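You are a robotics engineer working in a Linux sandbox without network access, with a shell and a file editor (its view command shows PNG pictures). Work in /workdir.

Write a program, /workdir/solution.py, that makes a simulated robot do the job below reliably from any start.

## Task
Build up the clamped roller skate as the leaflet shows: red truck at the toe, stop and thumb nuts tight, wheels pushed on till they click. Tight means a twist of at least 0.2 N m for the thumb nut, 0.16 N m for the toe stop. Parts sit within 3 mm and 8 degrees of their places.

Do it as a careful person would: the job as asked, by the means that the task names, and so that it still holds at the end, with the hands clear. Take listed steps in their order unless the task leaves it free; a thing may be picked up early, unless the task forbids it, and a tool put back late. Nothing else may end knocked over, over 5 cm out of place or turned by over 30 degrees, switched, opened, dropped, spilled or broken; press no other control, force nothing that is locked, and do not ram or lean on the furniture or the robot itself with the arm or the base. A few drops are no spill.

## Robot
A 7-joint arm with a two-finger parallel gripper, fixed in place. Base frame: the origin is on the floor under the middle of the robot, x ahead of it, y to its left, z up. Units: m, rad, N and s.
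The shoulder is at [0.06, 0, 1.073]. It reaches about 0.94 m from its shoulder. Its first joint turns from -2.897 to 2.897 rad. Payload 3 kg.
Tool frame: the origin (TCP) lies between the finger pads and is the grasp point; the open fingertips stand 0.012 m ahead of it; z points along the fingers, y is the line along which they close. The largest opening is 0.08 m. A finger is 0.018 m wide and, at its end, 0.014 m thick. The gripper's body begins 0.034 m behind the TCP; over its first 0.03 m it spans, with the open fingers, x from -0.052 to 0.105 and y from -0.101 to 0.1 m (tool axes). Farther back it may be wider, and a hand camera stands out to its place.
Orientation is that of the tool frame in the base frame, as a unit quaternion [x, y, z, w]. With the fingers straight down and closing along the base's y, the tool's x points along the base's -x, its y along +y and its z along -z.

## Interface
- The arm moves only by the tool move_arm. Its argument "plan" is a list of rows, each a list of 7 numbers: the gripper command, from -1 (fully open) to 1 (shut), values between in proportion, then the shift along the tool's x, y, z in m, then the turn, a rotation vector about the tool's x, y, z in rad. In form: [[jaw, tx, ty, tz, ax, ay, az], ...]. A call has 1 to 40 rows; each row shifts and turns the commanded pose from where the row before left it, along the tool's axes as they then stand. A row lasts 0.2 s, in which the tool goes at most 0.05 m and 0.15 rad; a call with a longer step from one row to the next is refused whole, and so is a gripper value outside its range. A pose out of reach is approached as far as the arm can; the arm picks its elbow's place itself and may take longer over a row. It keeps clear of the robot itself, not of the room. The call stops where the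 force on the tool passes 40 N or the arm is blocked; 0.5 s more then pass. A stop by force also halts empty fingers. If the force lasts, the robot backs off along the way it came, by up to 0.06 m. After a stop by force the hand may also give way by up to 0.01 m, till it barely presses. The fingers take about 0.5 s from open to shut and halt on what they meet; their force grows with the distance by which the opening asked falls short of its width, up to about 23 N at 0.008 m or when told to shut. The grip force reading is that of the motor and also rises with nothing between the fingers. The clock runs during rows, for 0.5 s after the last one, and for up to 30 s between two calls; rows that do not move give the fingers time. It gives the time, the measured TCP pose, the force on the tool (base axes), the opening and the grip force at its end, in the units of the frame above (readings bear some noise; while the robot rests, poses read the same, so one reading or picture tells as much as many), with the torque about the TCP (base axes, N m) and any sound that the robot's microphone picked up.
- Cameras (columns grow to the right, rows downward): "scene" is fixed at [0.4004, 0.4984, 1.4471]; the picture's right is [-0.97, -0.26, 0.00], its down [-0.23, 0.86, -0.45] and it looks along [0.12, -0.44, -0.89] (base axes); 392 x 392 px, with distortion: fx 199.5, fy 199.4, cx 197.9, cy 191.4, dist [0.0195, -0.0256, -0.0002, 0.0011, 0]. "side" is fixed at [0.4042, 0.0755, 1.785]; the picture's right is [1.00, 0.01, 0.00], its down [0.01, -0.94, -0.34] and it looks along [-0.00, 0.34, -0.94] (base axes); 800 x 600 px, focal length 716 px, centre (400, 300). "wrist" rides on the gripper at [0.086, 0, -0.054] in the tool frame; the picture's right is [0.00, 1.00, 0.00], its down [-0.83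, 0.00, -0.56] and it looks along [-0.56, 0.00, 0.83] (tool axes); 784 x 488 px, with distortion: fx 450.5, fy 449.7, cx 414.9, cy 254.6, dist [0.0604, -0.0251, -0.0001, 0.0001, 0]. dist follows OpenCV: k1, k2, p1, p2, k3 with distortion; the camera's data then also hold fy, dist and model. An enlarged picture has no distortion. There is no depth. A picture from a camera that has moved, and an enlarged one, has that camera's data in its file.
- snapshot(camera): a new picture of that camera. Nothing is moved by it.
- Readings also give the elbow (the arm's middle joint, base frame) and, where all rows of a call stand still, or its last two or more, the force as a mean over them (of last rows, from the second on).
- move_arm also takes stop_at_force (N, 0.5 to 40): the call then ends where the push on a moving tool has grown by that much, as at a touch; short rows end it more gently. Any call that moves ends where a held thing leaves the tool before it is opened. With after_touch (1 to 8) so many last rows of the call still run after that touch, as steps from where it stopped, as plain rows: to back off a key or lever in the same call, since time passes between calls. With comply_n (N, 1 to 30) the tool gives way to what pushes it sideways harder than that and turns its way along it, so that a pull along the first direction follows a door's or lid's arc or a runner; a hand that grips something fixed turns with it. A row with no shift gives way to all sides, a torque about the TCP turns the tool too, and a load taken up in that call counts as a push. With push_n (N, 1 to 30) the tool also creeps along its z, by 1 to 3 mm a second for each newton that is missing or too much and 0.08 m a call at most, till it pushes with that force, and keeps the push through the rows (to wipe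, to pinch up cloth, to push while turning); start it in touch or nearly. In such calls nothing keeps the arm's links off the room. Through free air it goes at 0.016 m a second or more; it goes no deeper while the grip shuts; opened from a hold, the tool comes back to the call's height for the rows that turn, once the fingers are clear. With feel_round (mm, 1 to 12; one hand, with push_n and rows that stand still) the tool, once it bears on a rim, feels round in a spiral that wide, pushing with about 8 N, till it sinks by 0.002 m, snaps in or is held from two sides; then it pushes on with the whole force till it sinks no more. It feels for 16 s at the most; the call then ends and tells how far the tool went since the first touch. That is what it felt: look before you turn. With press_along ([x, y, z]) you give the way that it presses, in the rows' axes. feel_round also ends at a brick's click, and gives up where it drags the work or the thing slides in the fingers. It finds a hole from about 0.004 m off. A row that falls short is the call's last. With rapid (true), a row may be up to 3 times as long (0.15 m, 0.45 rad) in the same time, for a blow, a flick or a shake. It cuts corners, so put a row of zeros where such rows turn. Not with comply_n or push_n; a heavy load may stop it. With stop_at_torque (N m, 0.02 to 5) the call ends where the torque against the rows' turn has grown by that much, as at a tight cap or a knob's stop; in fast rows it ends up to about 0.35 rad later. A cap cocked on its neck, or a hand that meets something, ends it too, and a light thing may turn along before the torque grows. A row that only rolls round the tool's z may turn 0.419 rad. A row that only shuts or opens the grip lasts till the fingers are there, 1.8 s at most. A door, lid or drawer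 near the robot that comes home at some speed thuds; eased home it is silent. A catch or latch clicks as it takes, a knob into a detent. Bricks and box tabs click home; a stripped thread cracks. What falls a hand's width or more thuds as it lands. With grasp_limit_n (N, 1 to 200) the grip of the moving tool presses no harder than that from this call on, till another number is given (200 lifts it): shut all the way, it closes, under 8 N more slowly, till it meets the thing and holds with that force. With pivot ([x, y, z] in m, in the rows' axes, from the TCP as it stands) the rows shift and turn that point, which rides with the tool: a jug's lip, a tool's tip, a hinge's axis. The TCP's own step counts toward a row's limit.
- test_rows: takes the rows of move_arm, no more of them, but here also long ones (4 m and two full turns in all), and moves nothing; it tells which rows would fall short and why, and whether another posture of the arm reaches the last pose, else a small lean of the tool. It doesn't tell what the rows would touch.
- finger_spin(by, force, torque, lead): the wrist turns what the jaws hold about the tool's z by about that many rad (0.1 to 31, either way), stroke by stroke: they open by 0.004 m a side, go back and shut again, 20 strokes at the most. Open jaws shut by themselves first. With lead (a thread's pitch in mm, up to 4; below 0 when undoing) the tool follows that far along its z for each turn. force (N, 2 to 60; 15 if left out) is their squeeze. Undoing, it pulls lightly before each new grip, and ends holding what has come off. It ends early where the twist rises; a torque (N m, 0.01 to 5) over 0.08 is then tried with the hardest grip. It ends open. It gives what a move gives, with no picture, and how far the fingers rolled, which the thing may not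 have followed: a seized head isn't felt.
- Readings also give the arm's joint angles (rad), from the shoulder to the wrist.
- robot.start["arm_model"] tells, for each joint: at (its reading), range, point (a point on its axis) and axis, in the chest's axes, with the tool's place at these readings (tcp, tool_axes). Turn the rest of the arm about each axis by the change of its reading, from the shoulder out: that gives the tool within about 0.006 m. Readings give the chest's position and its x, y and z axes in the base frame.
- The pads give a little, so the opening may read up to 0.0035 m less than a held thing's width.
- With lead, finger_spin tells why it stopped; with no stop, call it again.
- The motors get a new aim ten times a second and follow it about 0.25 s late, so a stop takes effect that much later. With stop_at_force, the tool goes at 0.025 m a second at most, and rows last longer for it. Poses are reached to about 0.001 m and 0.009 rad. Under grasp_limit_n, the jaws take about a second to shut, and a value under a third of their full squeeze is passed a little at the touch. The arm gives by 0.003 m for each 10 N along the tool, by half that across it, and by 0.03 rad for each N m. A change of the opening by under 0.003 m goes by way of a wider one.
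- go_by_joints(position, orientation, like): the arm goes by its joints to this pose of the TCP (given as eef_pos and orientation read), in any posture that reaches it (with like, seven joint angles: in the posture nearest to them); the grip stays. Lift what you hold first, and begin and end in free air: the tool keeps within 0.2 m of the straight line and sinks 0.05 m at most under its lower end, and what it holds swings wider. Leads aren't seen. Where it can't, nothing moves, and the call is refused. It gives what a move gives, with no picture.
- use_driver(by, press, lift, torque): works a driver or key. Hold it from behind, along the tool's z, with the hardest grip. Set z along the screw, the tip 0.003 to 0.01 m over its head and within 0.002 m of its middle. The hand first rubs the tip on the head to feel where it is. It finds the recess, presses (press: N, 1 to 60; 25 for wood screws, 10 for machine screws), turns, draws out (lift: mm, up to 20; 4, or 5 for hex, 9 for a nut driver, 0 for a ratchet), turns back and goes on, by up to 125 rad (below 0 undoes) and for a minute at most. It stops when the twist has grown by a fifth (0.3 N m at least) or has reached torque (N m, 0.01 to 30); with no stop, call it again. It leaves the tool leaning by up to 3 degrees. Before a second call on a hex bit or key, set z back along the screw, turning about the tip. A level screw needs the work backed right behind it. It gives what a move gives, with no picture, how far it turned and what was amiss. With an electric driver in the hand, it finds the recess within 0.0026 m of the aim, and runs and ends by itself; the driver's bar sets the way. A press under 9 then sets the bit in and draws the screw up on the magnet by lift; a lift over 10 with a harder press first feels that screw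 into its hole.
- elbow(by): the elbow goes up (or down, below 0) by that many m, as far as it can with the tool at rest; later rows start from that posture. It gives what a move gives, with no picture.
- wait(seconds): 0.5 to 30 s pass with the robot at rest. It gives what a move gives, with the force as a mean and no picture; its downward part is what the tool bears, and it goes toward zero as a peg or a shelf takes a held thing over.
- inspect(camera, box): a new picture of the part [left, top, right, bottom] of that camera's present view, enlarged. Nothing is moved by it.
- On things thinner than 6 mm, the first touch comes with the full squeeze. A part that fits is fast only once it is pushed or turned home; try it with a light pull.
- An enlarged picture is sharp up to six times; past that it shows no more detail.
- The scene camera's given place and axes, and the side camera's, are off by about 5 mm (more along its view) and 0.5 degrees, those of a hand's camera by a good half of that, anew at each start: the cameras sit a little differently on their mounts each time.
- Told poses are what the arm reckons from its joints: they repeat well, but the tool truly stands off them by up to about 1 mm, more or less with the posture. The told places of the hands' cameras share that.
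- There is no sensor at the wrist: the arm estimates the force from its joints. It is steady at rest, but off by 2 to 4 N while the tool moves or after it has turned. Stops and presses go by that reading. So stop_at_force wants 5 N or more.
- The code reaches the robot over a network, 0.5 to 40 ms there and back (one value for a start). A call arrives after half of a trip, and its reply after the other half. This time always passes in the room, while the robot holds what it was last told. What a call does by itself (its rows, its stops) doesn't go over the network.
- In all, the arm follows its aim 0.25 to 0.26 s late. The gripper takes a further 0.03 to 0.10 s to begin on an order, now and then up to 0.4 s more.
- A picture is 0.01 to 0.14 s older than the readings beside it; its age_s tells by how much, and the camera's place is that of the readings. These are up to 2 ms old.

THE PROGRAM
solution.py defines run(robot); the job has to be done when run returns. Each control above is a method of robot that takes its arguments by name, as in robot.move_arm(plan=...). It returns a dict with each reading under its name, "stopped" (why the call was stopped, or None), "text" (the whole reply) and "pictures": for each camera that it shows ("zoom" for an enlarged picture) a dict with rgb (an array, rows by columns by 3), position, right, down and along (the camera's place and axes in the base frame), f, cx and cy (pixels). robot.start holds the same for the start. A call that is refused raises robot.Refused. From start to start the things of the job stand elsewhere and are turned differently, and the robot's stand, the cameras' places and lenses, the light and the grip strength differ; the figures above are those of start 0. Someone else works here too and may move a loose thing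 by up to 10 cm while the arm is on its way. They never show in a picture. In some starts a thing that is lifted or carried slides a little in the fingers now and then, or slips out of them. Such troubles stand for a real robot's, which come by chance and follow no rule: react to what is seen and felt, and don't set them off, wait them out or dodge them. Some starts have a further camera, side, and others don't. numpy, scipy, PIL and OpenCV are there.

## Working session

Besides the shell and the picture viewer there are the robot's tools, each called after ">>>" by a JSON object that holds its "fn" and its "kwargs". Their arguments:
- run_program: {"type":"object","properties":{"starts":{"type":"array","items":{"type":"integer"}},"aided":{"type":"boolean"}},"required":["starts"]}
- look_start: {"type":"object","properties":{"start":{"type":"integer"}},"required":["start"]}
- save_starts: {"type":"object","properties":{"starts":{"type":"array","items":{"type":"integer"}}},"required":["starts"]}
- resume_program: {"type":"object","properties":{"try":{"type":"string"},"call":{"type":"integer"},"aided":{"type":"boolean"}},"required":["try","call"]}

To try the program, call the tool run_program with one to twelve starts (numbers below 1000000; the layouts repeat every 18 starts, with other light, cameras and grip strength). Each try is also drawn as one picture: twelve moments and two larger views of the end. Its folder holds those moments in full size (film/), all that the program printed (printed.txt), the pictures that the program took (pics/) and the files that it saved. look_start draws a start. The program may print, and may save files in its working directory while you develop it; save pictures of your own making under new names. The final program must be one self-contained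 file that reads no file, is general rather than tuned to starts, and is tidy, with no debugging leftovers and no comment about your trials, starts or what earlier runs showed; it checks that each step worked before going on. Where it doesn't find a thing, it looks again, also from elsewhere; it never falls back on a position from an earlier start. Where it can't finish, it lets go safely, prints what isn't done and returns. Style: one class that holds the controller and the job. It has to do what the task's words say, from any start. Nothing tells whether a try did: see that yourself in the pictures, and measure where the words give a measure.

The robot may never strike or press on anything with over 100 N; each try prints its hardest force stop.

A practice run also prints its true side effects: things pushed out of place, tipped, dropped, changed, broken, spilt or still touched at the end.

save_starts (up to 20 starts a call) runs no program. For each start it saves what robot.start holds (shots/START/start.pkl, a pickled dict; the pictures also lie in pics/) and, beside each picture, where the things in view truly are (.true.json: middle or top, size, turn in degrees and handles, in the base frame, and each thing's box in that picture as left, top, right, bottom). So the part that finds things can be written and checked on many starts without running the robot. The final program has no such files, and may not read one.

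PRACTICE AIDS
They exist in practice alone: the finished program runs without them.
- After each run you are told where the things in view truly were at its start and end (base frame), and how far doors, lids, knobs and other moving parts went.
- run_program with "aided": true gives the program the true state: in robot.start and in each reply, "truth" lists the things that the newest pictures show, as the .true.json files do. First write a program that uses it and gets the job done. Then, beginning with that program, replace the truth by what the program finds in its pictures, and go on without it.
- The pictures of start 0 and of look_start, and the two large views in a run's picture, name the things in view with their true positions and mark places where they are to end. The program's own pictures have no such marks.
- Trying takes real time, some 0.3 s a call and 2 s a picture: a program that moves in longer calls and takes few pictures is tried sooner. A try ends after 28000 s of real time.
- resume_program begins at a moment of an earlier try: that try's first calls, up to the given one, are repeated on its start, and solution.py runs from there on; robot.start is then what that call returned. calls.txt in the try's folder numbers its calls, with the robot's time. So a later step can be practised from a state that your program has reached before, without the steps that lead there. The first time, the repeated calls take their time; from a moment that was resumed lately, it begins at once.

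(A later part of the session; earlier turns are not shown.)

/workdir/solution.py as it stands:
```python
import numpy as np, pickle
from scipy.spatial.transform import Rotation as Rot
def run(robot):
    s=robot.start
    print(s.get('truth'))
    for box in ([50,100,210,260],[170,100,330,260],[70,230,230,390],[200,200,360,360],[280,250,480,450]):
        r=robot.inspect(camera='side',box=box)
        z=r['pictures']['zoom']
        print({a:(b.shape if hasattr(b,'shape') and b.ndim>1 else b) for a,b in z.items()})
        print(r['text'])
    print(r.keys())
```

```bash
cd /workdir; ls -R runs/003_start2 | head -50; cat runs/003_start2/calls.txt; python3 -c "
from PIL import Image
import glob
fs=sorted(glob.glob('runs/003_start2/pics/*zoom*.png'))
W=Image.new('RGB',(1600,1200))
for j,f in enumerate(fs[:4]): W.paste(Image.open(f),((j%2)*800,(j//2)*600))
W.save('pics/a.png')"
```

```text
runs/003_start2:
calls.txt
film
film.png
pics
printed.txt
solution.py

runs/003_start2/film:
00_0s.png
01_0s.png
02_0s.png
03_0s.png
04_0s.png
05_0s.png
06_0s.png
07_0s.png
08_0s.png
09_0s.png
10_0s.png
11_0s.png

runs/003_start2/pics:
000_scene.json
000_scene.png
000_side.json
000_side.png
000_wrist.json
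000_wrist.png
001_zoom.json
001_zoom.png
002_zoom.json
002_zoom.png
003_zoom.json
003_zoom.png
004_zoom.json
004_zoom.png
005_zoom.json
005_zoom.png
1 0.1 s inspect
2 0.3 s inspect
3 0.3 s inspect
4 0.4 s inspect
5 0.4 s inspect
```

View /workdir/pics/a.png

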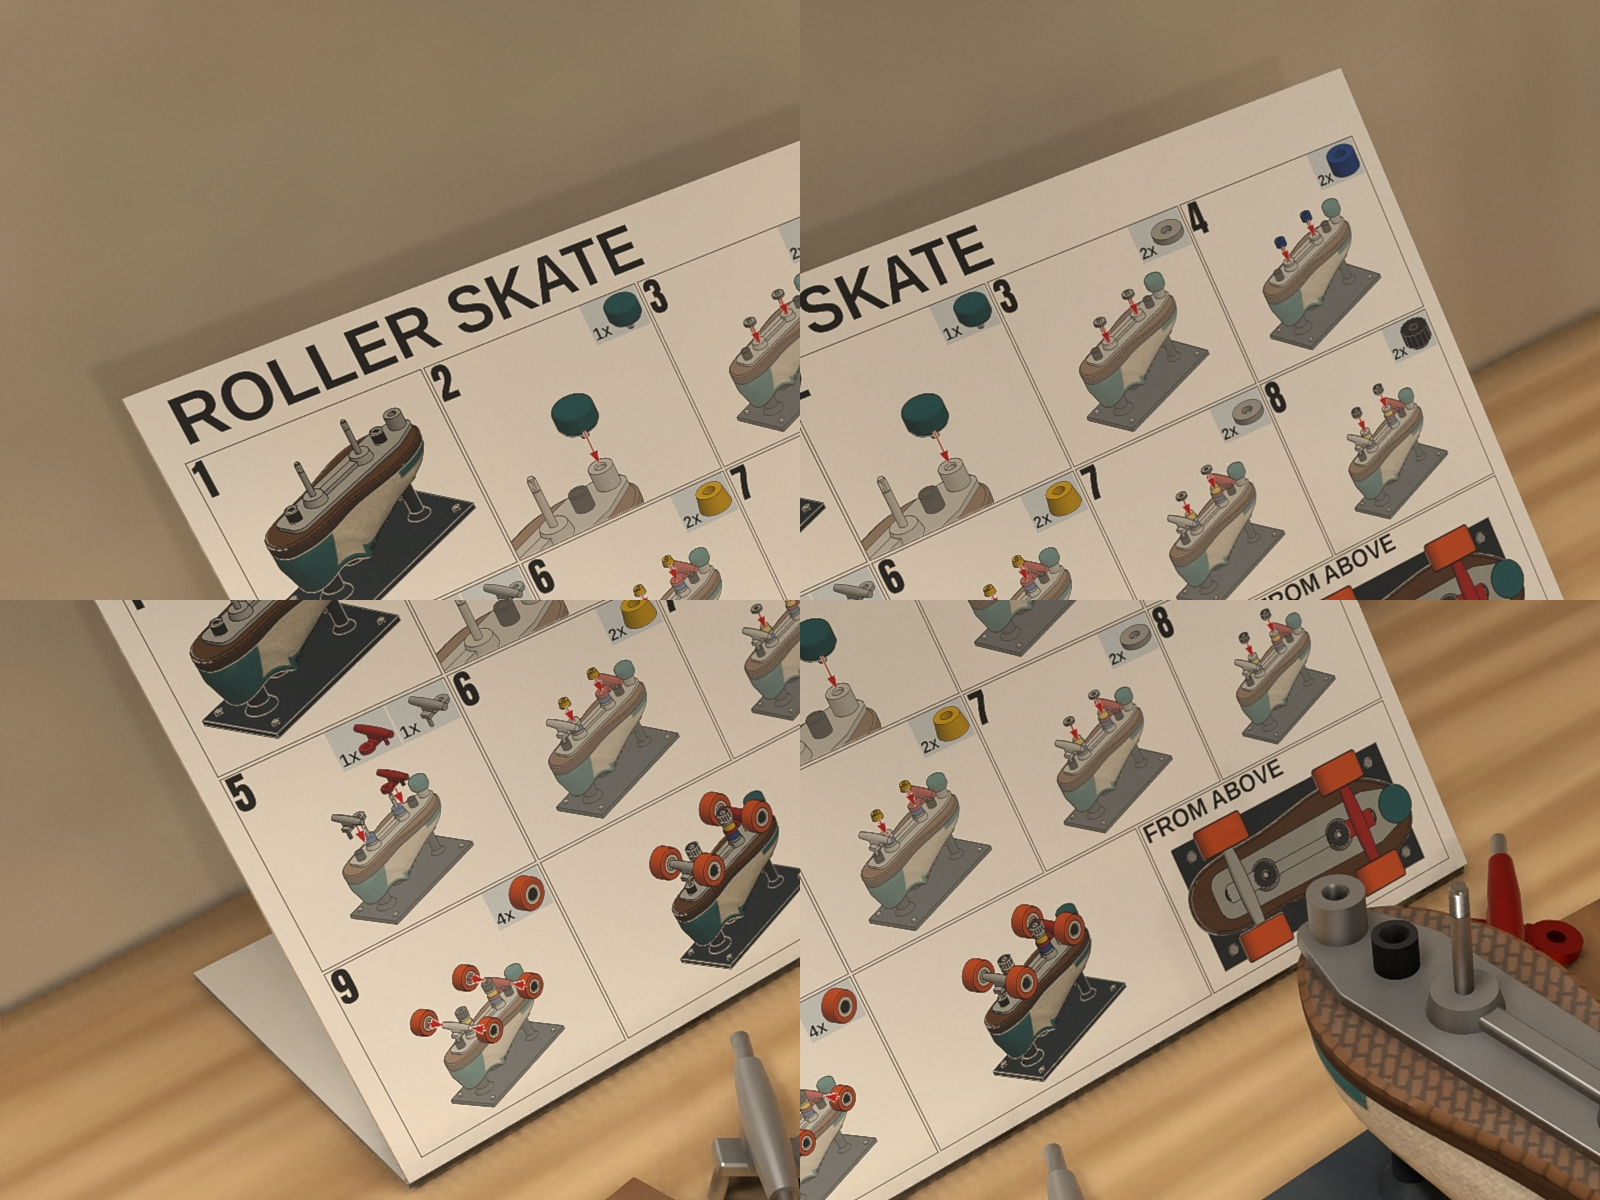

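```bash
mkdir -p /workdir/dev; cd /workdir; cat > dev/lib0.py <<'E'
import numpy as np, pickle, time
from scipy.spatial.transform import Rotation as Rot
def unit(v): v=np.asarray(v,float); return v/np.linalg.norm(v)
def down(yaw,pitch=0.0,roll=0.0):
    c,s=np.cos(yaw),np.sin(yaw)
    R=np.array([[-c,-s,0],[-s,c,0],[0,0,-1.]])
    return R@Rot.from_rotvec([0,pitch,0]).as_matrix()@Rot.from_rotvec([roll,0,0]).as_matrix()
CAM=np.array([0.086,0,-0.054]); ALONG=unit([-0.5633,0,0.8262])
class Arm:
    def __init__(s,robot):
        s.r=robot; s.jaw=-1; s.log=[]; s.take(robot.start)
    def take(s,r):
        s.last=r; s.p=np.array(r['eef_pos']); s.R=Rot.from_quat(r['orientation']).as_matrix(); return r
    def rows(s,p,R,step=0.04,turn=0.12,p0=None,R0=None):
        p0=s.p if p0 is None else p0; R0=s.R if R0 is None else R0
        rv=Rot.from_matrix(R0.T@R).as_rotvec()
        n=int(max(1,np.ceil(np.linalg.norm(p-p0)/step),np.ceil(np.linalg.norm(rv)/turn)))
        out=[]
        for i in range(n):
            Ri=R0@Rot.from_rotvec(rv*i/n).as_matrix()
            out.append([s.jaw,*(Ri.T@(p-p0)/n),*(rv/n)])
        return [[float(x) for x in r] for r in out]
    def go(s,p,R=None,step=0.04,turn=0.12,**k):
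        R=s.R if R is None else R; p=np.array(p,float)
        rows=s.rows(p,R,step,turn)
        for i in range(0,len(rows),40): r=s.take(s.r.move_arm(plan=rows[i:i+40],**k))
        s.err=(np.round((s.p-p)*1000,1),np.round(Rot.from_matrix(R.T@s.R).as_rotvec(),4))
        return r
    def aim(s,t,yaw,pitch,d):
        R=down(yaw,pitch); return np.array(t)-R@(ALONG*d+CAM),R
    def snap(s,tag='',cam='wrist'):
        r=s.r.snapshot(camera=cam); pic=r['pictures'][cam]; s.log.append((tag,s.p,s.R,pic,r.get('truth'))); return pic
    def zoom(s,box,tag='',cam='wrist'):
        r=s.r.inspect(camera=cam,box=[int(b) for b in box]); pic=r['pictures']['zoom']; s.log.append((tag,s.p,s.R,pic,r.get('truth'))); return pic
    def save(s): pickle.dump(s.log,open('log.pkl','wb'))
E
cat > dev/e1.py <<'E'
def run(robot):
    import os; print(os.getcwd(), os.listdir('.'), os.path.exists('/workdir/dev'))
    a=Arm(robot)
    t0=time.time()
    y=np.radians(53)
    r=a.go(*a.aim([0.49,0.38,0.85],y,0.59,0.33)); print(r['text'],list(r['pictures']),a.err,time.time()-t0)
    a.snap('top'); print(time.time()-t0)
    for yy,pp,d in ((y,0,.25),(y+1.57,0,.25),(y-1.57,0,.25),(y-1.57,-0.5,.27)):
        r=a.go(*a.aim([0.49,0.38,0.87],yy,pp,d)); print(a.err,r['joint angles'],time.time()-t0)
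        a.snap('skate')
    for t,yy,pp in (([0.731,0.295,0.771],0.5,0.59),([0.731,0.295,0.771],0.5,0),([0.731,0.295,0.771],-1.05,-0.2),([0.64,0.125,0.76],0.3,0),([0.54,0.18,0.776],-1.05,-0.2),([0.54,0.18,0.776],2.09,-0.0)):
        a.go(a.p*[1,1,0]+[0,0,1.05])
        p,R=a.aim(t,yy,pp,0.2)
        a.go(p*[1,1,0]+[0,0,1.05],R)
        r=a.go(p,R); print(a.err,r['joint angles'],time.time()-t0)
        a.snap('part'); a.zoom([265,155,565,355])
    a.save()
E
cat dev/lib0.py dev/e1.py > solution.py
```

```text
(no output)
```

>>> {"fn": "run_program", "kwargs": {"starts": [0]}}

```text
start 0: the program ran to its end; ended at 52 s after 40 calls; force stops 0; side effects: none; picture: runs/004_start0/film.png
truly, at the start (base frame, m): cushion washer middle [0.4, 0.502, 0.76], turned -45.0 degrees; blue barrel cushion middle [0.369, 0.269, 0.746], turned 153.0 degrees; silver skate truck middle [0.485, 0.531, 0.757], turned 54.0 degrees; yellow cone cushion middle [0.439, 0.668, 0.752], turned -169.0 degrees; cushion washer middle [0.361, 0.541, 0.76], turned -45.0 degrees; cushion washer middle [0.638, 0.304, 0.76], turned -60.0 degrees; blue barrel cushion middle [0.698, 0.381, 0.752], turned -86.0 degrees; red skate truck middle [0.731, 0.295, 0.771], turned -60.0 degrees; yellow cone cushion middle [0.394, 0.217, 0.746], turned -32.0 degrees; cushion washer middle [0.666, 0.257, 0.76], turned -60.0 degrees; thumb nut middle [0.182, 0.555, 0.748], turned -36.0 degrees; skate wheel middle [0.23, 0.466, 0.776], turned 45.0 degrees; skate wheel middle [0.286, 0.409, 0.776], turned 45.0 degrees; thumb nut middle [0.621, 0.114, 0.753], turned 31.0 degrees; skate wheel middle [0.519, 0.218, 0.776], turned 30.0 degrees; skate wheel middle [0.56, 0.149, 0.776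], turned 30.0 degrees
truly, at the end (base frame, m): cushion washer middle [0.4, 0.502, 0.76], turned -45.0 degrees; blue barrel cushion middle [0.369, 0.269, 0.746], turned 153.0 degrees; silver skate truck middle [0.485, 0.531, 0.757], turned 54.0 degrees; yellow cone cushion middle [0.439, 0.668, 0.752], turned -169.0 degrees; cushion washer middle [0.361, 0.541, 0.76], turned -45.0 degrees; cushion washer middle [0.638, 0.304, 0.76], turned -60.0 degrees; blue barrel cushion middle [0.698, 0.381, 0.752], turned -86.0 degrees; red skate truck middle [0.731, 0.295, 0.771], turned -60.0 degrees; yellow cone cushion middle [0.394, 0.217, 0.746], turned -32.0 degrees; cushion washer middle [0.666, 0.257, 0.76], turned -60.0 degrees; thumb nut middle [0.182, 0.555, 0.748], turned -36.0 degrees; skate wheel middle [0.23, 0.466, 0.776], turned 45.0 degrees; skate wheel middle [0.286, 0.409, 0.776], turned 45.0 degrees; thumb nut middle [0.621, 0.114, 0.753], turned 31.0 degrees; skate wheel middle [0.519, 0.218, 0.776], turned 30.0 degrees; skate wheel middle [0.56, 0.149, 0.776], turned 30.0 degrees
/workdir/runs/004_start0 ['.link', 'solution.py', 'printed.txt', 'pics'] True
time_s: 2.6
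eef_pos: [0.5142, 0.4101, 1.0881]
orientation: [-0.427, 0.857, -0.129, -0.26]
contact_force: [-3.0, 2.2, -2.6]
moment: [-0.18, -0.59, 0.67]
finger_gap: 0.08
grip_force: 0.0
joint angles: [0.578, 0.691, 0.326, 1.007, -0.251, 2.058, -0.08]
elbow: [0.2649, 0.1648, 1.2671]
joints allow a turn about the tool's z of: [2.269, -3.84]
chest position: [-0.0, -0.0003, 1.0732]
chest axes: [[1.0, 0.0, 0.0], [0.0, 1.0, 0.0002], [0.0, -0.0002, 1.0]] [] (array([ 0.9, -0.8,  0.8]), array([-0.0012, -0.0013,  0.0002])) 1.2564773559570312
2.6216723918914795
(array([-0.4,  0.5, -0.8]), array([-0.0036, -0.0018, -0.0041])) [0.344, -0.028, 0.358, 2.234, 0.016, 0.932, -0.237] 3.504223585128784
(array([ 0.5, -0.5,  0.9]), array([-0.0076,  0.0025,  0.0007])) [0.272, 0.178, 0.377, 1.981, -0.084, 1.0, -1.805] 6.334806442260742
(array([-0.6,  0.2,  1. ]), array([-0.0076, -0.0038,  0.0023])) [0.546, 0.099, 0.279, 2.077, -0.038, 0.96, 1.496] 10.751873016357422
(array([ 0.3, -0.1, -0.5]), array([-0.0007,  0.0042,  0.0039])) [1.11, 0.195, -0.012, 2.059, -0.567, 1.054, 2.073] 13.134264469146729
(array([-96.1,  36.4, 167.7]), array([-0.0127, -0.2416,  0.2978])) [0.536, 1.068, -0.037, 0.41, 0.016, 2.012, 0.309] 17.427727937698364
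(array([ 0.2, -0. ,  0.5]), array([-0.0034, -0.0029,  0.0047])) [0.405, 0.695, 0.007, 1.545, -0.002, 0.899, -0.084] 21.457192420959473
(array([0.7, 0.7, 0.9]), array([-0.0038, -0.0017, -0.0036])) [0.691, 0.799, -0.225, 1.414, -0.049, 0.939, 1.607] 27.02436351776123
(array([ 1. , -1.4, -0.4]), array([ 0.0023, -0.0017,  0.0029])) [0.401, 0.361, -0.194, 2.161, 0.113, 0.627, -0.169] 32.68360352516174
(array([-0.7,  0.7,  0.4]), array([ 0.0014, -0.0047, -0.0041])) [0.503, 0.202, -0.016, 2.368, -0.363, 0.595, 1.834] 37.898422956466675
(array([ 0.4, -0.4, -0. ]), array([0.0047, 0.0042, 0.0001])) [0.654, 0.218, -0.34, 2.339, 0.122, 0.595, -1.869] 45.12344789505005
```

```bash
cd /workdir; cat > dev/mont.py <<'E'
import sys,pickle,numpy as np
from PIL import Image, ImageDraw
def mont(ims,out,cols=2,scale=1.0,labels=None):
    ims=[Image.fromarray(i) if isinstance(i,np.ndarray) else (Image.open(i) if isinstance(i,str) else i) for i in ims]
    if scale!=1: ims=[i.resize((int(i.width*scale),int(i.height*scale)),Image.LANCZOS) for i in ims]
    w=max(i.width for i in ims);h=max(i.height for i in ims)
    W=Image.new('RGB',(w*cols,h*((len(ims)+cols-1)//cols)))
    for j,i in enumerate(ims):
        W.paste(i,((j%cols)*w,(j//cols)*h))
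        if labels: ImageDraw.Draw(W).text(((j%cols)*w+3,(j//cols)*h+3),str(labels[j]),fill=(0,255,0))
    W.save(out)
if __name__=='__main__':
    L=pickle.load(open(sys.argv[1]+'/log.pkl','rb'))
    idx=[int(x) for x in sys.argv[2].split(',')]
    mont([L[i][3]['rgb'] for i in idx],'/workdir/pics/a.png',int(sys.argv[3]) if len(sys.argv)>3 else 2,float(sys.argv[4]) if len(sys.argv)>4 else 1,idx)
E
python3 dev/mont.py runs/004_start0 0,1,2,3,4,5
```

```text
(no output)
```

View /workdir/pics/a.png

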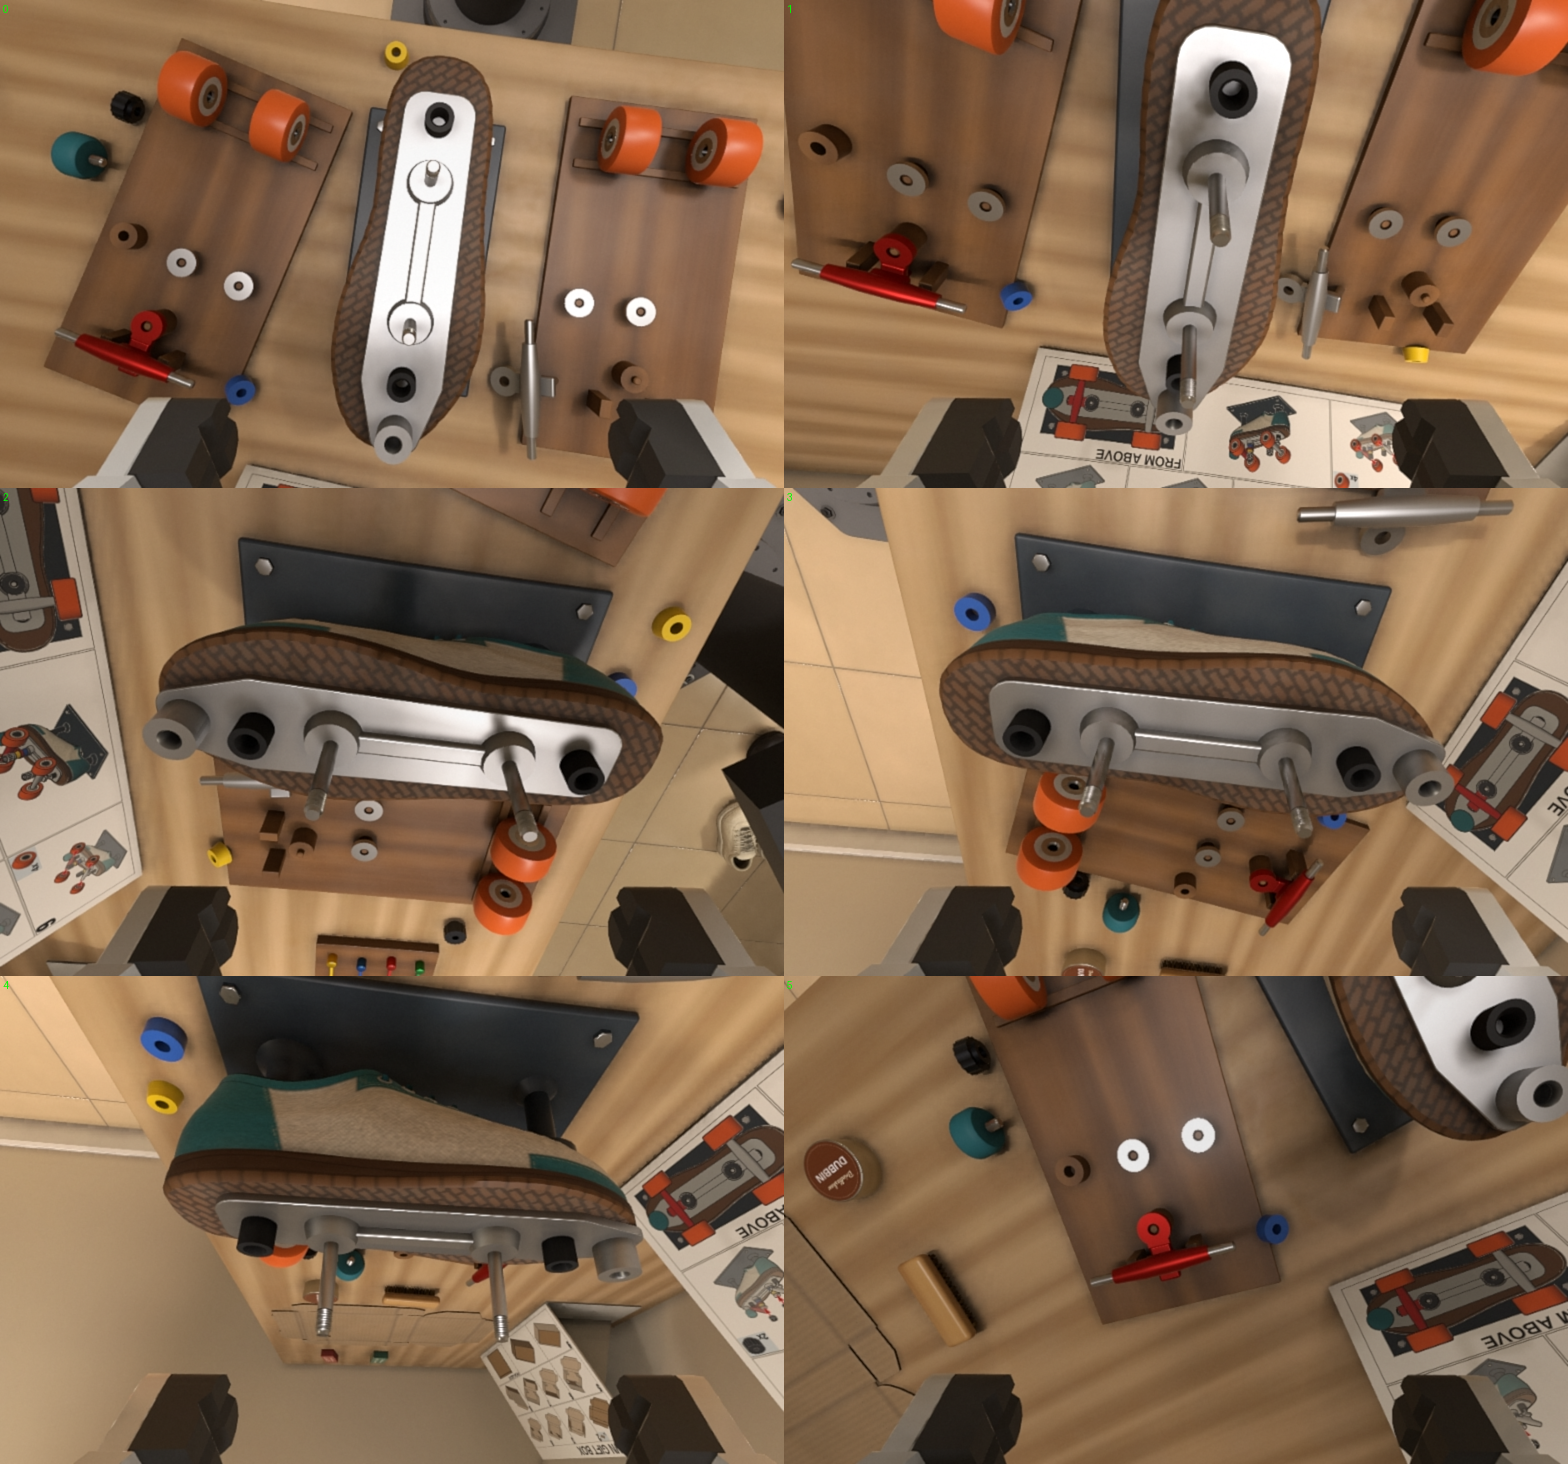

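```bash
cd /workdir; python3 dev/mont.py runs/004_start0 8,10,12,14,16,15
```

```text
(no output)
```

View /workdir/pics/a.png

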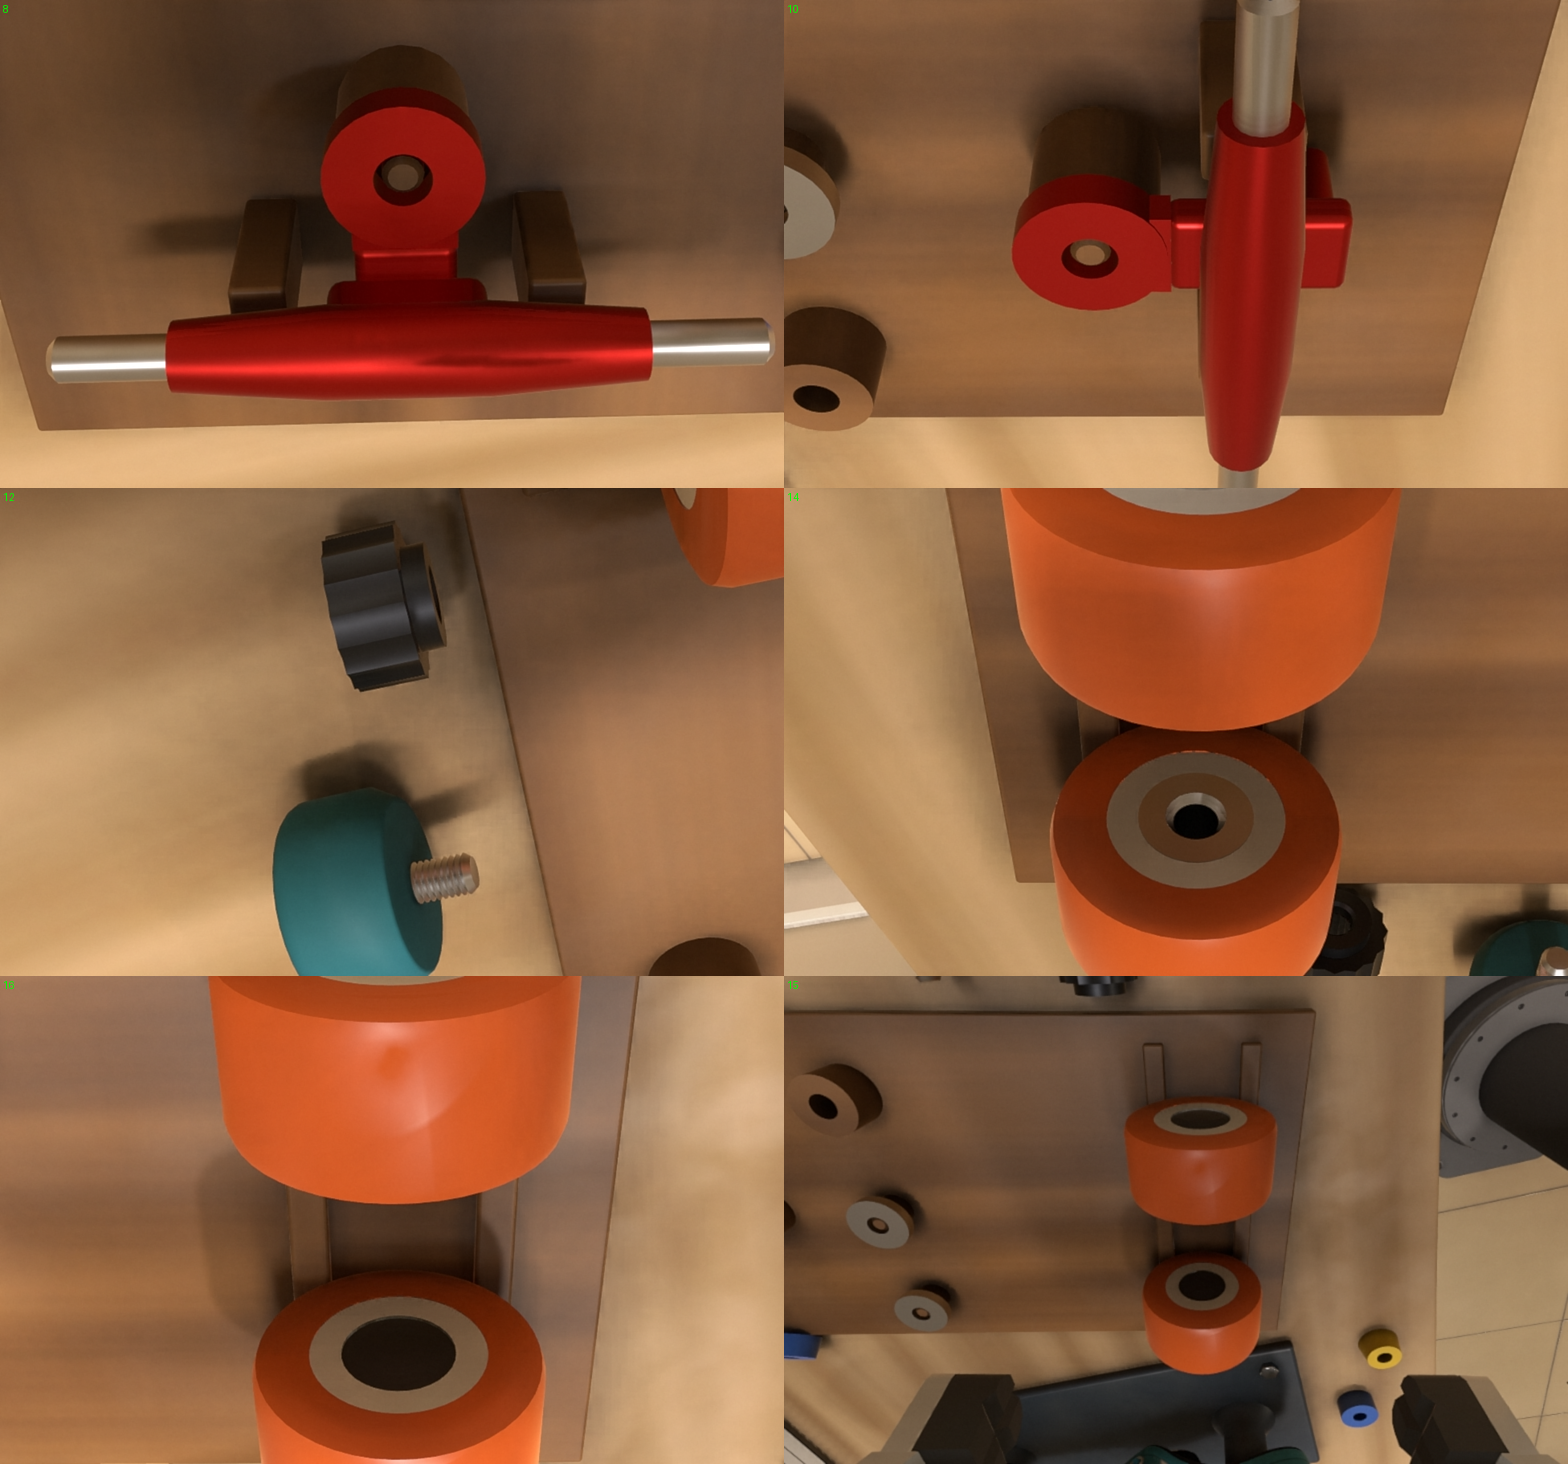

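>>> {"fn": "save_starts", "kwargs": {"starts": [18,19,20,21,29,36,47,100011,500003,777777]}}

```text
shots/18: start.pkl, pics/000_scene.true.json, pics/000_wrist.true.json, pics/000_side.true.json
shots/19: start.pkl, pics/000_scene.true.json, pics/000_wrist.true.json, pics/000_side.true.json
shots/20: start.pkl, pics/000_scene.true.json, pics/000_wrist.true.json, pics/000_side.true.json
shots/21: start.pkl, pics/000_scene.true.json, pics/000_wrist.true.json, pics/000_side.true.json
shots/29: start.pkl, pics/000_scene.true.json, pics/000_wrist.true.json, pics/000_side.true.json
shots/36: start.pkl, pics/000_scene.true.json, pics/000_wrist.true.json, pics/000_side.true.json
shots/47: start.pkl, pics/000_scene.true.json, pics/000_wrist.true.json, pics/000_side.true.json
shots/100011: start.pkl, pics/000_scene.true.json, pics/000_wrist.true.json, pics/000_side.true.json
shots/500003: start.pkl, pics/000_scene.true.json, pics/000_wrist.true.json, pics/000_side.true.json
shots/777777: start.pkl, pics/000_scene.true.json, pics/000_wrist.true.json, pics/000_side.true.json
```

```bash
cd /workdir; python3 -c "
import json,glob,pickle,numpy as np
from scipy.spatial.transform import Rotation as Rot
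for i in sorted(int(x.split('/')[1]) for x in glob.glob('shots/*')):
    d=pickle.load(open(f'shots/{i}/start.pkl','rb'))
    T={}
    for f in glob.glob(f'shots/{i}/pics/*.true.json'):
        for t in json.load(open(f))['things']: T[(t['name'],tuple(t['centre']))]=t
    w=np.mean([k[1] for k in T if k[0]=='cushion washer'],0)
    P=d['pictures']; W=P['wrist']; R=Rot.from_quat(d['orientation']).as_matrix()
    print(i,i%18,np.round(w,3),d['chest position'][2],np.round(d['eef_pos'],2),'red',[k[1] for k in T if k[0][:3]=='red'],[(c[:2],P[c]['rgb'].shape[:2],round(P[c]['f'])) for c in P],np.round(R.T@(W['position']-d['eef_pos']),3),np.round(R.T@W['along'],2))
"
```

```text
0 0 [0.516 0.401 0.76 ] 1.0732 [0.44 0.06 1.09] red [(0.731, 0.295, 0.771)] [('sc', (392, 392), 200), ('wr', (488, 784), 450), ('si', (600, 800), 716)] [ 0.086 -0.    -0.054] [-0.56  0.    0.83]
1 1 [0.638 0.022 0.76 ] 1.0731 [ 0.4  -0.18  1.16] red [(0.728, -0.075, 0.754)] [('sc', (392, 392), 203), ('wr', (488, 784), 450), ('si', (600, 800), 694)] [ 0.086 -0.001 -0.054] [-0.56  0.    0.83]
2 2 [0.33  0.584 0.76 ] 1.0733 [0.52 0.17 1.17] red [(0.531, 0.57, 0.758)] [('sc', (392, 392), 199), ('wr', (488, 784), 450), ('si', (600, 800), 667)] [ 0.086  0.    -0.054] [-0.56  0.    0.83]
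3 3 [0.684 0.216 0.76 ] 1.0729 [ 0.49 -0.23  1.1 ] red [(0.768, 0.123, 0.757)] [('sc', (392, 392), 199), ('wr', (488, 784), 450), ('si', (600, 800), 694)] [ 0.087 -0.    -0.054] [-0.56  0.    0.83]
4 4 [0.366 0.57  0.76 ] 1.0729 [0.32 0.33 1.15] red [(0.585, 0.646, 0.771)] [('sc', (392, 392), 200), ('wr', (488, 784), 450), ('si', (600, 800), 824)] [ 0.086 -0.001 -0.054] [-0.56  0.    0.83]
5 5 [0.498 0.414 0.76 ] 1.073 [0.4  0.36 1.16] red [(0.698, 0.314, 0.771)] [('sc', (392, 392), 217), ('wr', (488, 784), 450), ('si', (600, 800), 733)] [ 0.087  0.    -0.054] [-0.56  0.    0.83]
6 6 [ 0.652 -0.119  0.76 ] 1.073 [ 0.5  -0.16  1.1 ] red [(0.744, -0.341, 0.771)] [('sc', (392, 392), 198), ('wr', (488, 784), 450), ('si', (600, 800), 824)] [ 0.086  0.001 -0.054] [-0.56 -0.    0.83]
7 7 [ 0.641 -0.025  0.76 ] 1.0732 [0.51 0.22 1.08] red [(0.712, -0.241, 0.771)] [('sc', (392, 392), 202), ('wr', (488, 784), 450), ('si', (600, 800), 773)] [ 0.087  0.001 -0.054] [-0.56 -0.    0.83]
8 8 [0.327 0.496 0.76 ] 1.073 [0.4  0.27 1.1 ] red [(0.528, 0.411, 0.771)] [('sc', (392, 392), 198), ('wr', (488, 784), 450), ('si', (600, 800), 652)] [ 0.087  0.    -0.054] [-0.56  0.    0.83]
9 9 [0.599 0.285 0.76 ] 1.0728 [0.36 0.13 1.07] red [(0.714, 0.248, 0.757)] [('sc', (392, 392), 199), ('wr', (488, 784), 450), ('si', (600, 800), 824)] [ 0.087  0.    -0.054] [-0.56  0.    0.83]
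10 10 [0.599 0.283 0.76 ] 1.0731 [0.38 0.29 1.07] red [(0.774, 0.312, 0.754)] [('sc', (392, 392), 212), ('wr', (488, 784), 450), ('si', (600, 800), 698)] [ 0.086  0.    -0.054] [-0.56  0.    0.83]
11 11 [ 0.652 -0.054  0.76 ] 1.0731 [0.34 0.23 1.13] red [(0.729, -0.161, 0.754)] [('sc', (392, 392), 208), ('wr', (488, 784), 450), ('si', (600, 800), 802)] [ 0.086  0.    -0.054] [-0.56 -0.    0.83]
12 12 [0.265 0.472 0.76 ] 1.0731 [0.37 0.13 1.16] red [(0.448, 0.637, 0.757)] [('sc', (392, 392), 200), ('wr', (488, 784), 450), ('si', (600, 800), 824)] [ 0.087  0.    -0.054] [-0.56 -0.    0.83]
13 13 [0.41  0.438 0.76 ] 1.073 [0.4  0.09 1.14] red [(0.625, 0.398, 0.757)] [('sc', (392, 392), 200), ('wr', (488, 784), 450), ('si', (600, 800), 736)] [ 0.086 -0.    -0.054] [-0.56 -0.    0.83]
14 14 [ 0.641 -0.105  0.76 ] 1.0731 [ 0.49 -0.07  1.1 ] red [(0.705, -0.328, 0.771)] [('sc', (392, 392), 199), ('wr', (488, 784), 450), ('si', (600, 800), 702)] [ 0.086 -0.    -0.054] [-0.56  0.    0.83]
15 15 [0.678 0.086 0.76 ] 1.073 [ 0.36 -0.3   1.15] red [(0.867, -0.021, 0.771)] [('sc', (392, 392), 200), ('wr', (488, 784), 450), ('si', (600, 800), 810)] [ 0.087 -0.    -0.054] [-0.56  0.    0.83]
16 16 [0.671 0.286 0.76 ] 1.073 [0.47 0.2  1.12] red [(0.858, 0.19, 0.771)] [('sc', (392, 392), 205), ('wr', (488, 784), 450), ('si', (600, 800), 735)] [ 0.086 -0.001 -0.054] [-0.56  0.    0.83]
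17 17 [0.384 0.477 0.76 ] 1.0731 [0.37 0.32 1.1 ] red [(0.447, 0.618, 0.754)] [('sc', (392, 392), 200), ('wr', (488, 784), 450), ('si', (600, 800), 723)] [ 0.086  0.    -0.054] [-0.56 -0.    0.83]
18 0 [0.516 0.401 0.76 ] 1.0729 [ 0.49 -0.03  1.13] red [(0.731, 0.295, 0.771)] [('sc', (392, 392), 200), ('wr', (488, 784), 450), ('si', (600, 800), 673)] [ 0.087  0.    -0.054] [-0.56  0.    0.83]
19 1 [0.638 0.022 0.76 ] 1.0731 [0.49 0.02 1.11] red [(0.728, -0.075, 0.754)] [('sc', (392, 392), 204), ('wr', (488, 784), 450), ('si', (600, 800), 824)] [ 0.086  0.    -0.054] [-0.56  0.    0.83]
20 2 [0.33  0.584 0.76 ] 1.0731 [0.14 0.38 1.16] red [(0.531, 0.57, 0.758)] [('sc', (392, 392), 200), ('wr', (488, 784), 450), ('si', (600, 800), 717)] [ 0.086 -0.    -0.054] [-0.56  0.    0.83]
21 3 [0.684 0.216 0.76 ] 1.0729 [0.31 0.42 1.13] red [(0.767, 0.123, 0.757)] [('sc', (392, 392), 200), ('wr', (488, 784), 450), ('si', (600, 800), 746)] [ 0.086 -0.    -0.054] [-0.56  0.    0.83]
29 11 [ 0.652 -0.054  0.76 ] 1.0731 [0.45 0.18 1.11] red [(0.729, -0.161, 0.754)] [('sc', (392, 392), 201), ('wr', (488, 784), 450), ('si', (600, 800), 744)] [ 0.086  0.    -0.054] [-0.56  0.    0.83]
36 0 [0.516 0.401 0.76 ] 1.0731 [0.08 0.38 1.12] red [(0.731, 0.295, 0.771)] [('sc', (392, 392), 199), ('wr', (488, 784), 450), ('si', (600, 800), 685)] [ 0.086  0.    -0.054] [-0.56 -0.    0.83]
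47 11 [ 0.652 -0.054  0.76 ] 1.073 [ 0.31 -0.38  1.09] red [(0.728, -0.162, 0.754)] [('sc', (392, 392), 201), ('wr', (488, 784), 450), ('si', (600, 800), 691)] [ 0.086  0.    -0.054] [-0.56 -0.    0.83]
100011 3 [0.684 0.216 0.76 ] 1.073 [0.56 0.05 1.11] red [(0.767, 0.123, 0.757)] [('sc', (392, 392), 199), ('wr', (488, 784), 450), ('si', (600, 800), 739)] [ 0.087 -0.    -0.054] [-0.56  0.    0.83]
500003 17 [0.384 0.477 0.76 ] 1.073 [0.42 0.27 1.13] red [(0.448, 0.618, 0.754)] [('sc', (392, 392), 199), ('wr', (488, 784), 450), ('si', (600, 800), 823)] [ 0.086 -0.    -0.054] [-0.56 -0.    0.83]
777777 15 [0.678 0.086 0.76 ] 1.0728 [0.42 0.01 1.17] red [(0.867, -0.021, 0.771)] [('sc', (392, 392), 200), ('wr', (488, 784), 450), ('si', (600, 800), 790)] [ 0.086  0.    -0.054] [-0.56 -0.    0.83]
```

```bash
cd /workdir; cat > dev/e1.py <<'E'
def run(robot):
    a=Arm(robot)
    S=robot.start['pictures']['side']
    c=S['position']+S['along']*0.55+S['down']*0.05
    a.go([0.2,0.5,1.15],down(0.6))
    z=S['down']
    for x in (S['right'],-S['along'],):
        R=np.stack([x,np.cross(z,x),z],1); R=Rot.from_matrix(R).as_matrix()
        r=a.go(c,R); print(a.err,r['joint angles'])
        a.zoom([200,30,600,400],'hand','side')
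        a.zoom([330,300,470,405],'fing','side')
    a.go([0.2,0.5,1.15],down(0.6))
    a.zoom([60,360,290,488]); a.zoom([560,360,784,488])
    for j in (0.0,0.4,1.0):
        a.jaw=j; r=a.take(robot.move_arm(plan=[[j,0,0,0,0,0,0]])); print(j,r['finger_gap'],r['grip_force'],r['time_s'])
        a.zoom([265,310,565,488])
    a.save()
E
cat dev/lib0.py dev/e1.py > solution.py
```

```text
(no output)
```

>>> {"fn": "run_program", "kwargs": {"starts": [2]}}

```text
start 2: the program ran to its end; ended at 14 s after 16 calls; force stops 0; side effects: none; picture: runs/006_start2/film.png
truly, at the start (base frame, m): cushion washer middle [0.212, 0.713, 0.76], turned -36.0 degrees; blue barrel cushion middle [0.32, 0.651, 0.754], turned -150.0 degrees; silver skate truck middle [0.321, 0.747, 0.754], turned 19.0 degrees; yellow cone cushion middle [0.145, 0.481, 0.746], turned -113.0 degrees; cushion washer middle [0.168, 0.745, 0.76], turned -36.0 degrees; cushion washer middle [0.453, 0.46, 0.76], turned -50.0 degrees; red skate truck middle [0.531, 0.57, 0.758], turned 4.0 degrees; yellow cone cushion middle [0.555, 0.295, 0.746], turned -150.0 degrees; cushion washer middle [0.489, 0.418, 0.76], turned -50.0 degrees; thumb nut middle [0.151, 0.687, 0.756], turned 38.0 degrees; skate wheel middle [0.05, 0.649, 0.776], turned 54.0 degrees; skate wheel middle [0.115, 0.603, 0.776], turned 54.0 degrees; thumb nut middle [0.508, 0.304, 0.753], turned 33.0 degrees; skate wheel middle [0.351, 0.355, 0.776], turned 40.0 degrees; skate wheel middle [0.402, 0.293, 0.776], turned 40.0 degrees; toe stop middle [0.572, 0.385, 0.765], turned -143.0 degrees
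truly, at the end (base frame, m): cushion washer middle [0.212, 0.713, 0.76], turned -36.0 degrees; blue barrel cushion middle [0.32, 0.651, 0.754], turned -150.0 degrees; silver skate truck middle [0.321, 0.747, 0.754], turned 19.0 degrees; yellow cone cushion middle [0.145, 0.481, 0.746], turned -113.0 degrees; cushion washer middle [0.168, 0.745, 0.76], turned -36.0 degrees; cushion washer middle [0.453, 0.46, 0.76], turned -50.0 degrees; blue barrel cushion middle [0.364, 0.46, 0.746], turned -74.0 degrees; red skate truck middle [0.531, 0.57, 0.758], turned 4.0 degrees; yellow cone cushion middle [0.555, 0.295, 0.746], turned -150.0 degrees; cushion washer middle [0.489, 0.418, 0.76], turned -50.0 degrees; thumb nut middle [0.151, 0.687, 0.756], turned 38.0 degrees; skate wheel middle [0.05, 0.649, 0.776], turned 54.0 degrees; skate wheel middle [0.115, 0.603, 0.776], turned 54.0 degrees; thumb nut middle [0.508, 0.304, 0.753], turned 33.0 degrees; skate wheel middle [0.351, 0.355, 0.776], turned 40.0 degrees; skate wheel middle [0.402, 0.293, 0.776], turned 40.0 degrees
(array([0.4, 0.4, 1.5]), array([ 0.0034, -0.0025, -0.0067])) [0.942, -0.08, 0.555, 2.096, 0.768, 1.255, -0.351]
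(array([ 0.4, -0.2, -0.4]), array([-0.0051,  0.0055,  0.0058])) [0.892, -0.082, 0.602, 2.101, 0.78, 1.257, 1.222]
0.0 0.0399 0.1 12.4
0.4 0.024 0.0 13.4
1.0 0.0 21.9 14.3
```

```bash
cd /workdir; python3 dev/mont.py runs/006_start2 0,2,1,3,7,8
```

```text
(no output)
```

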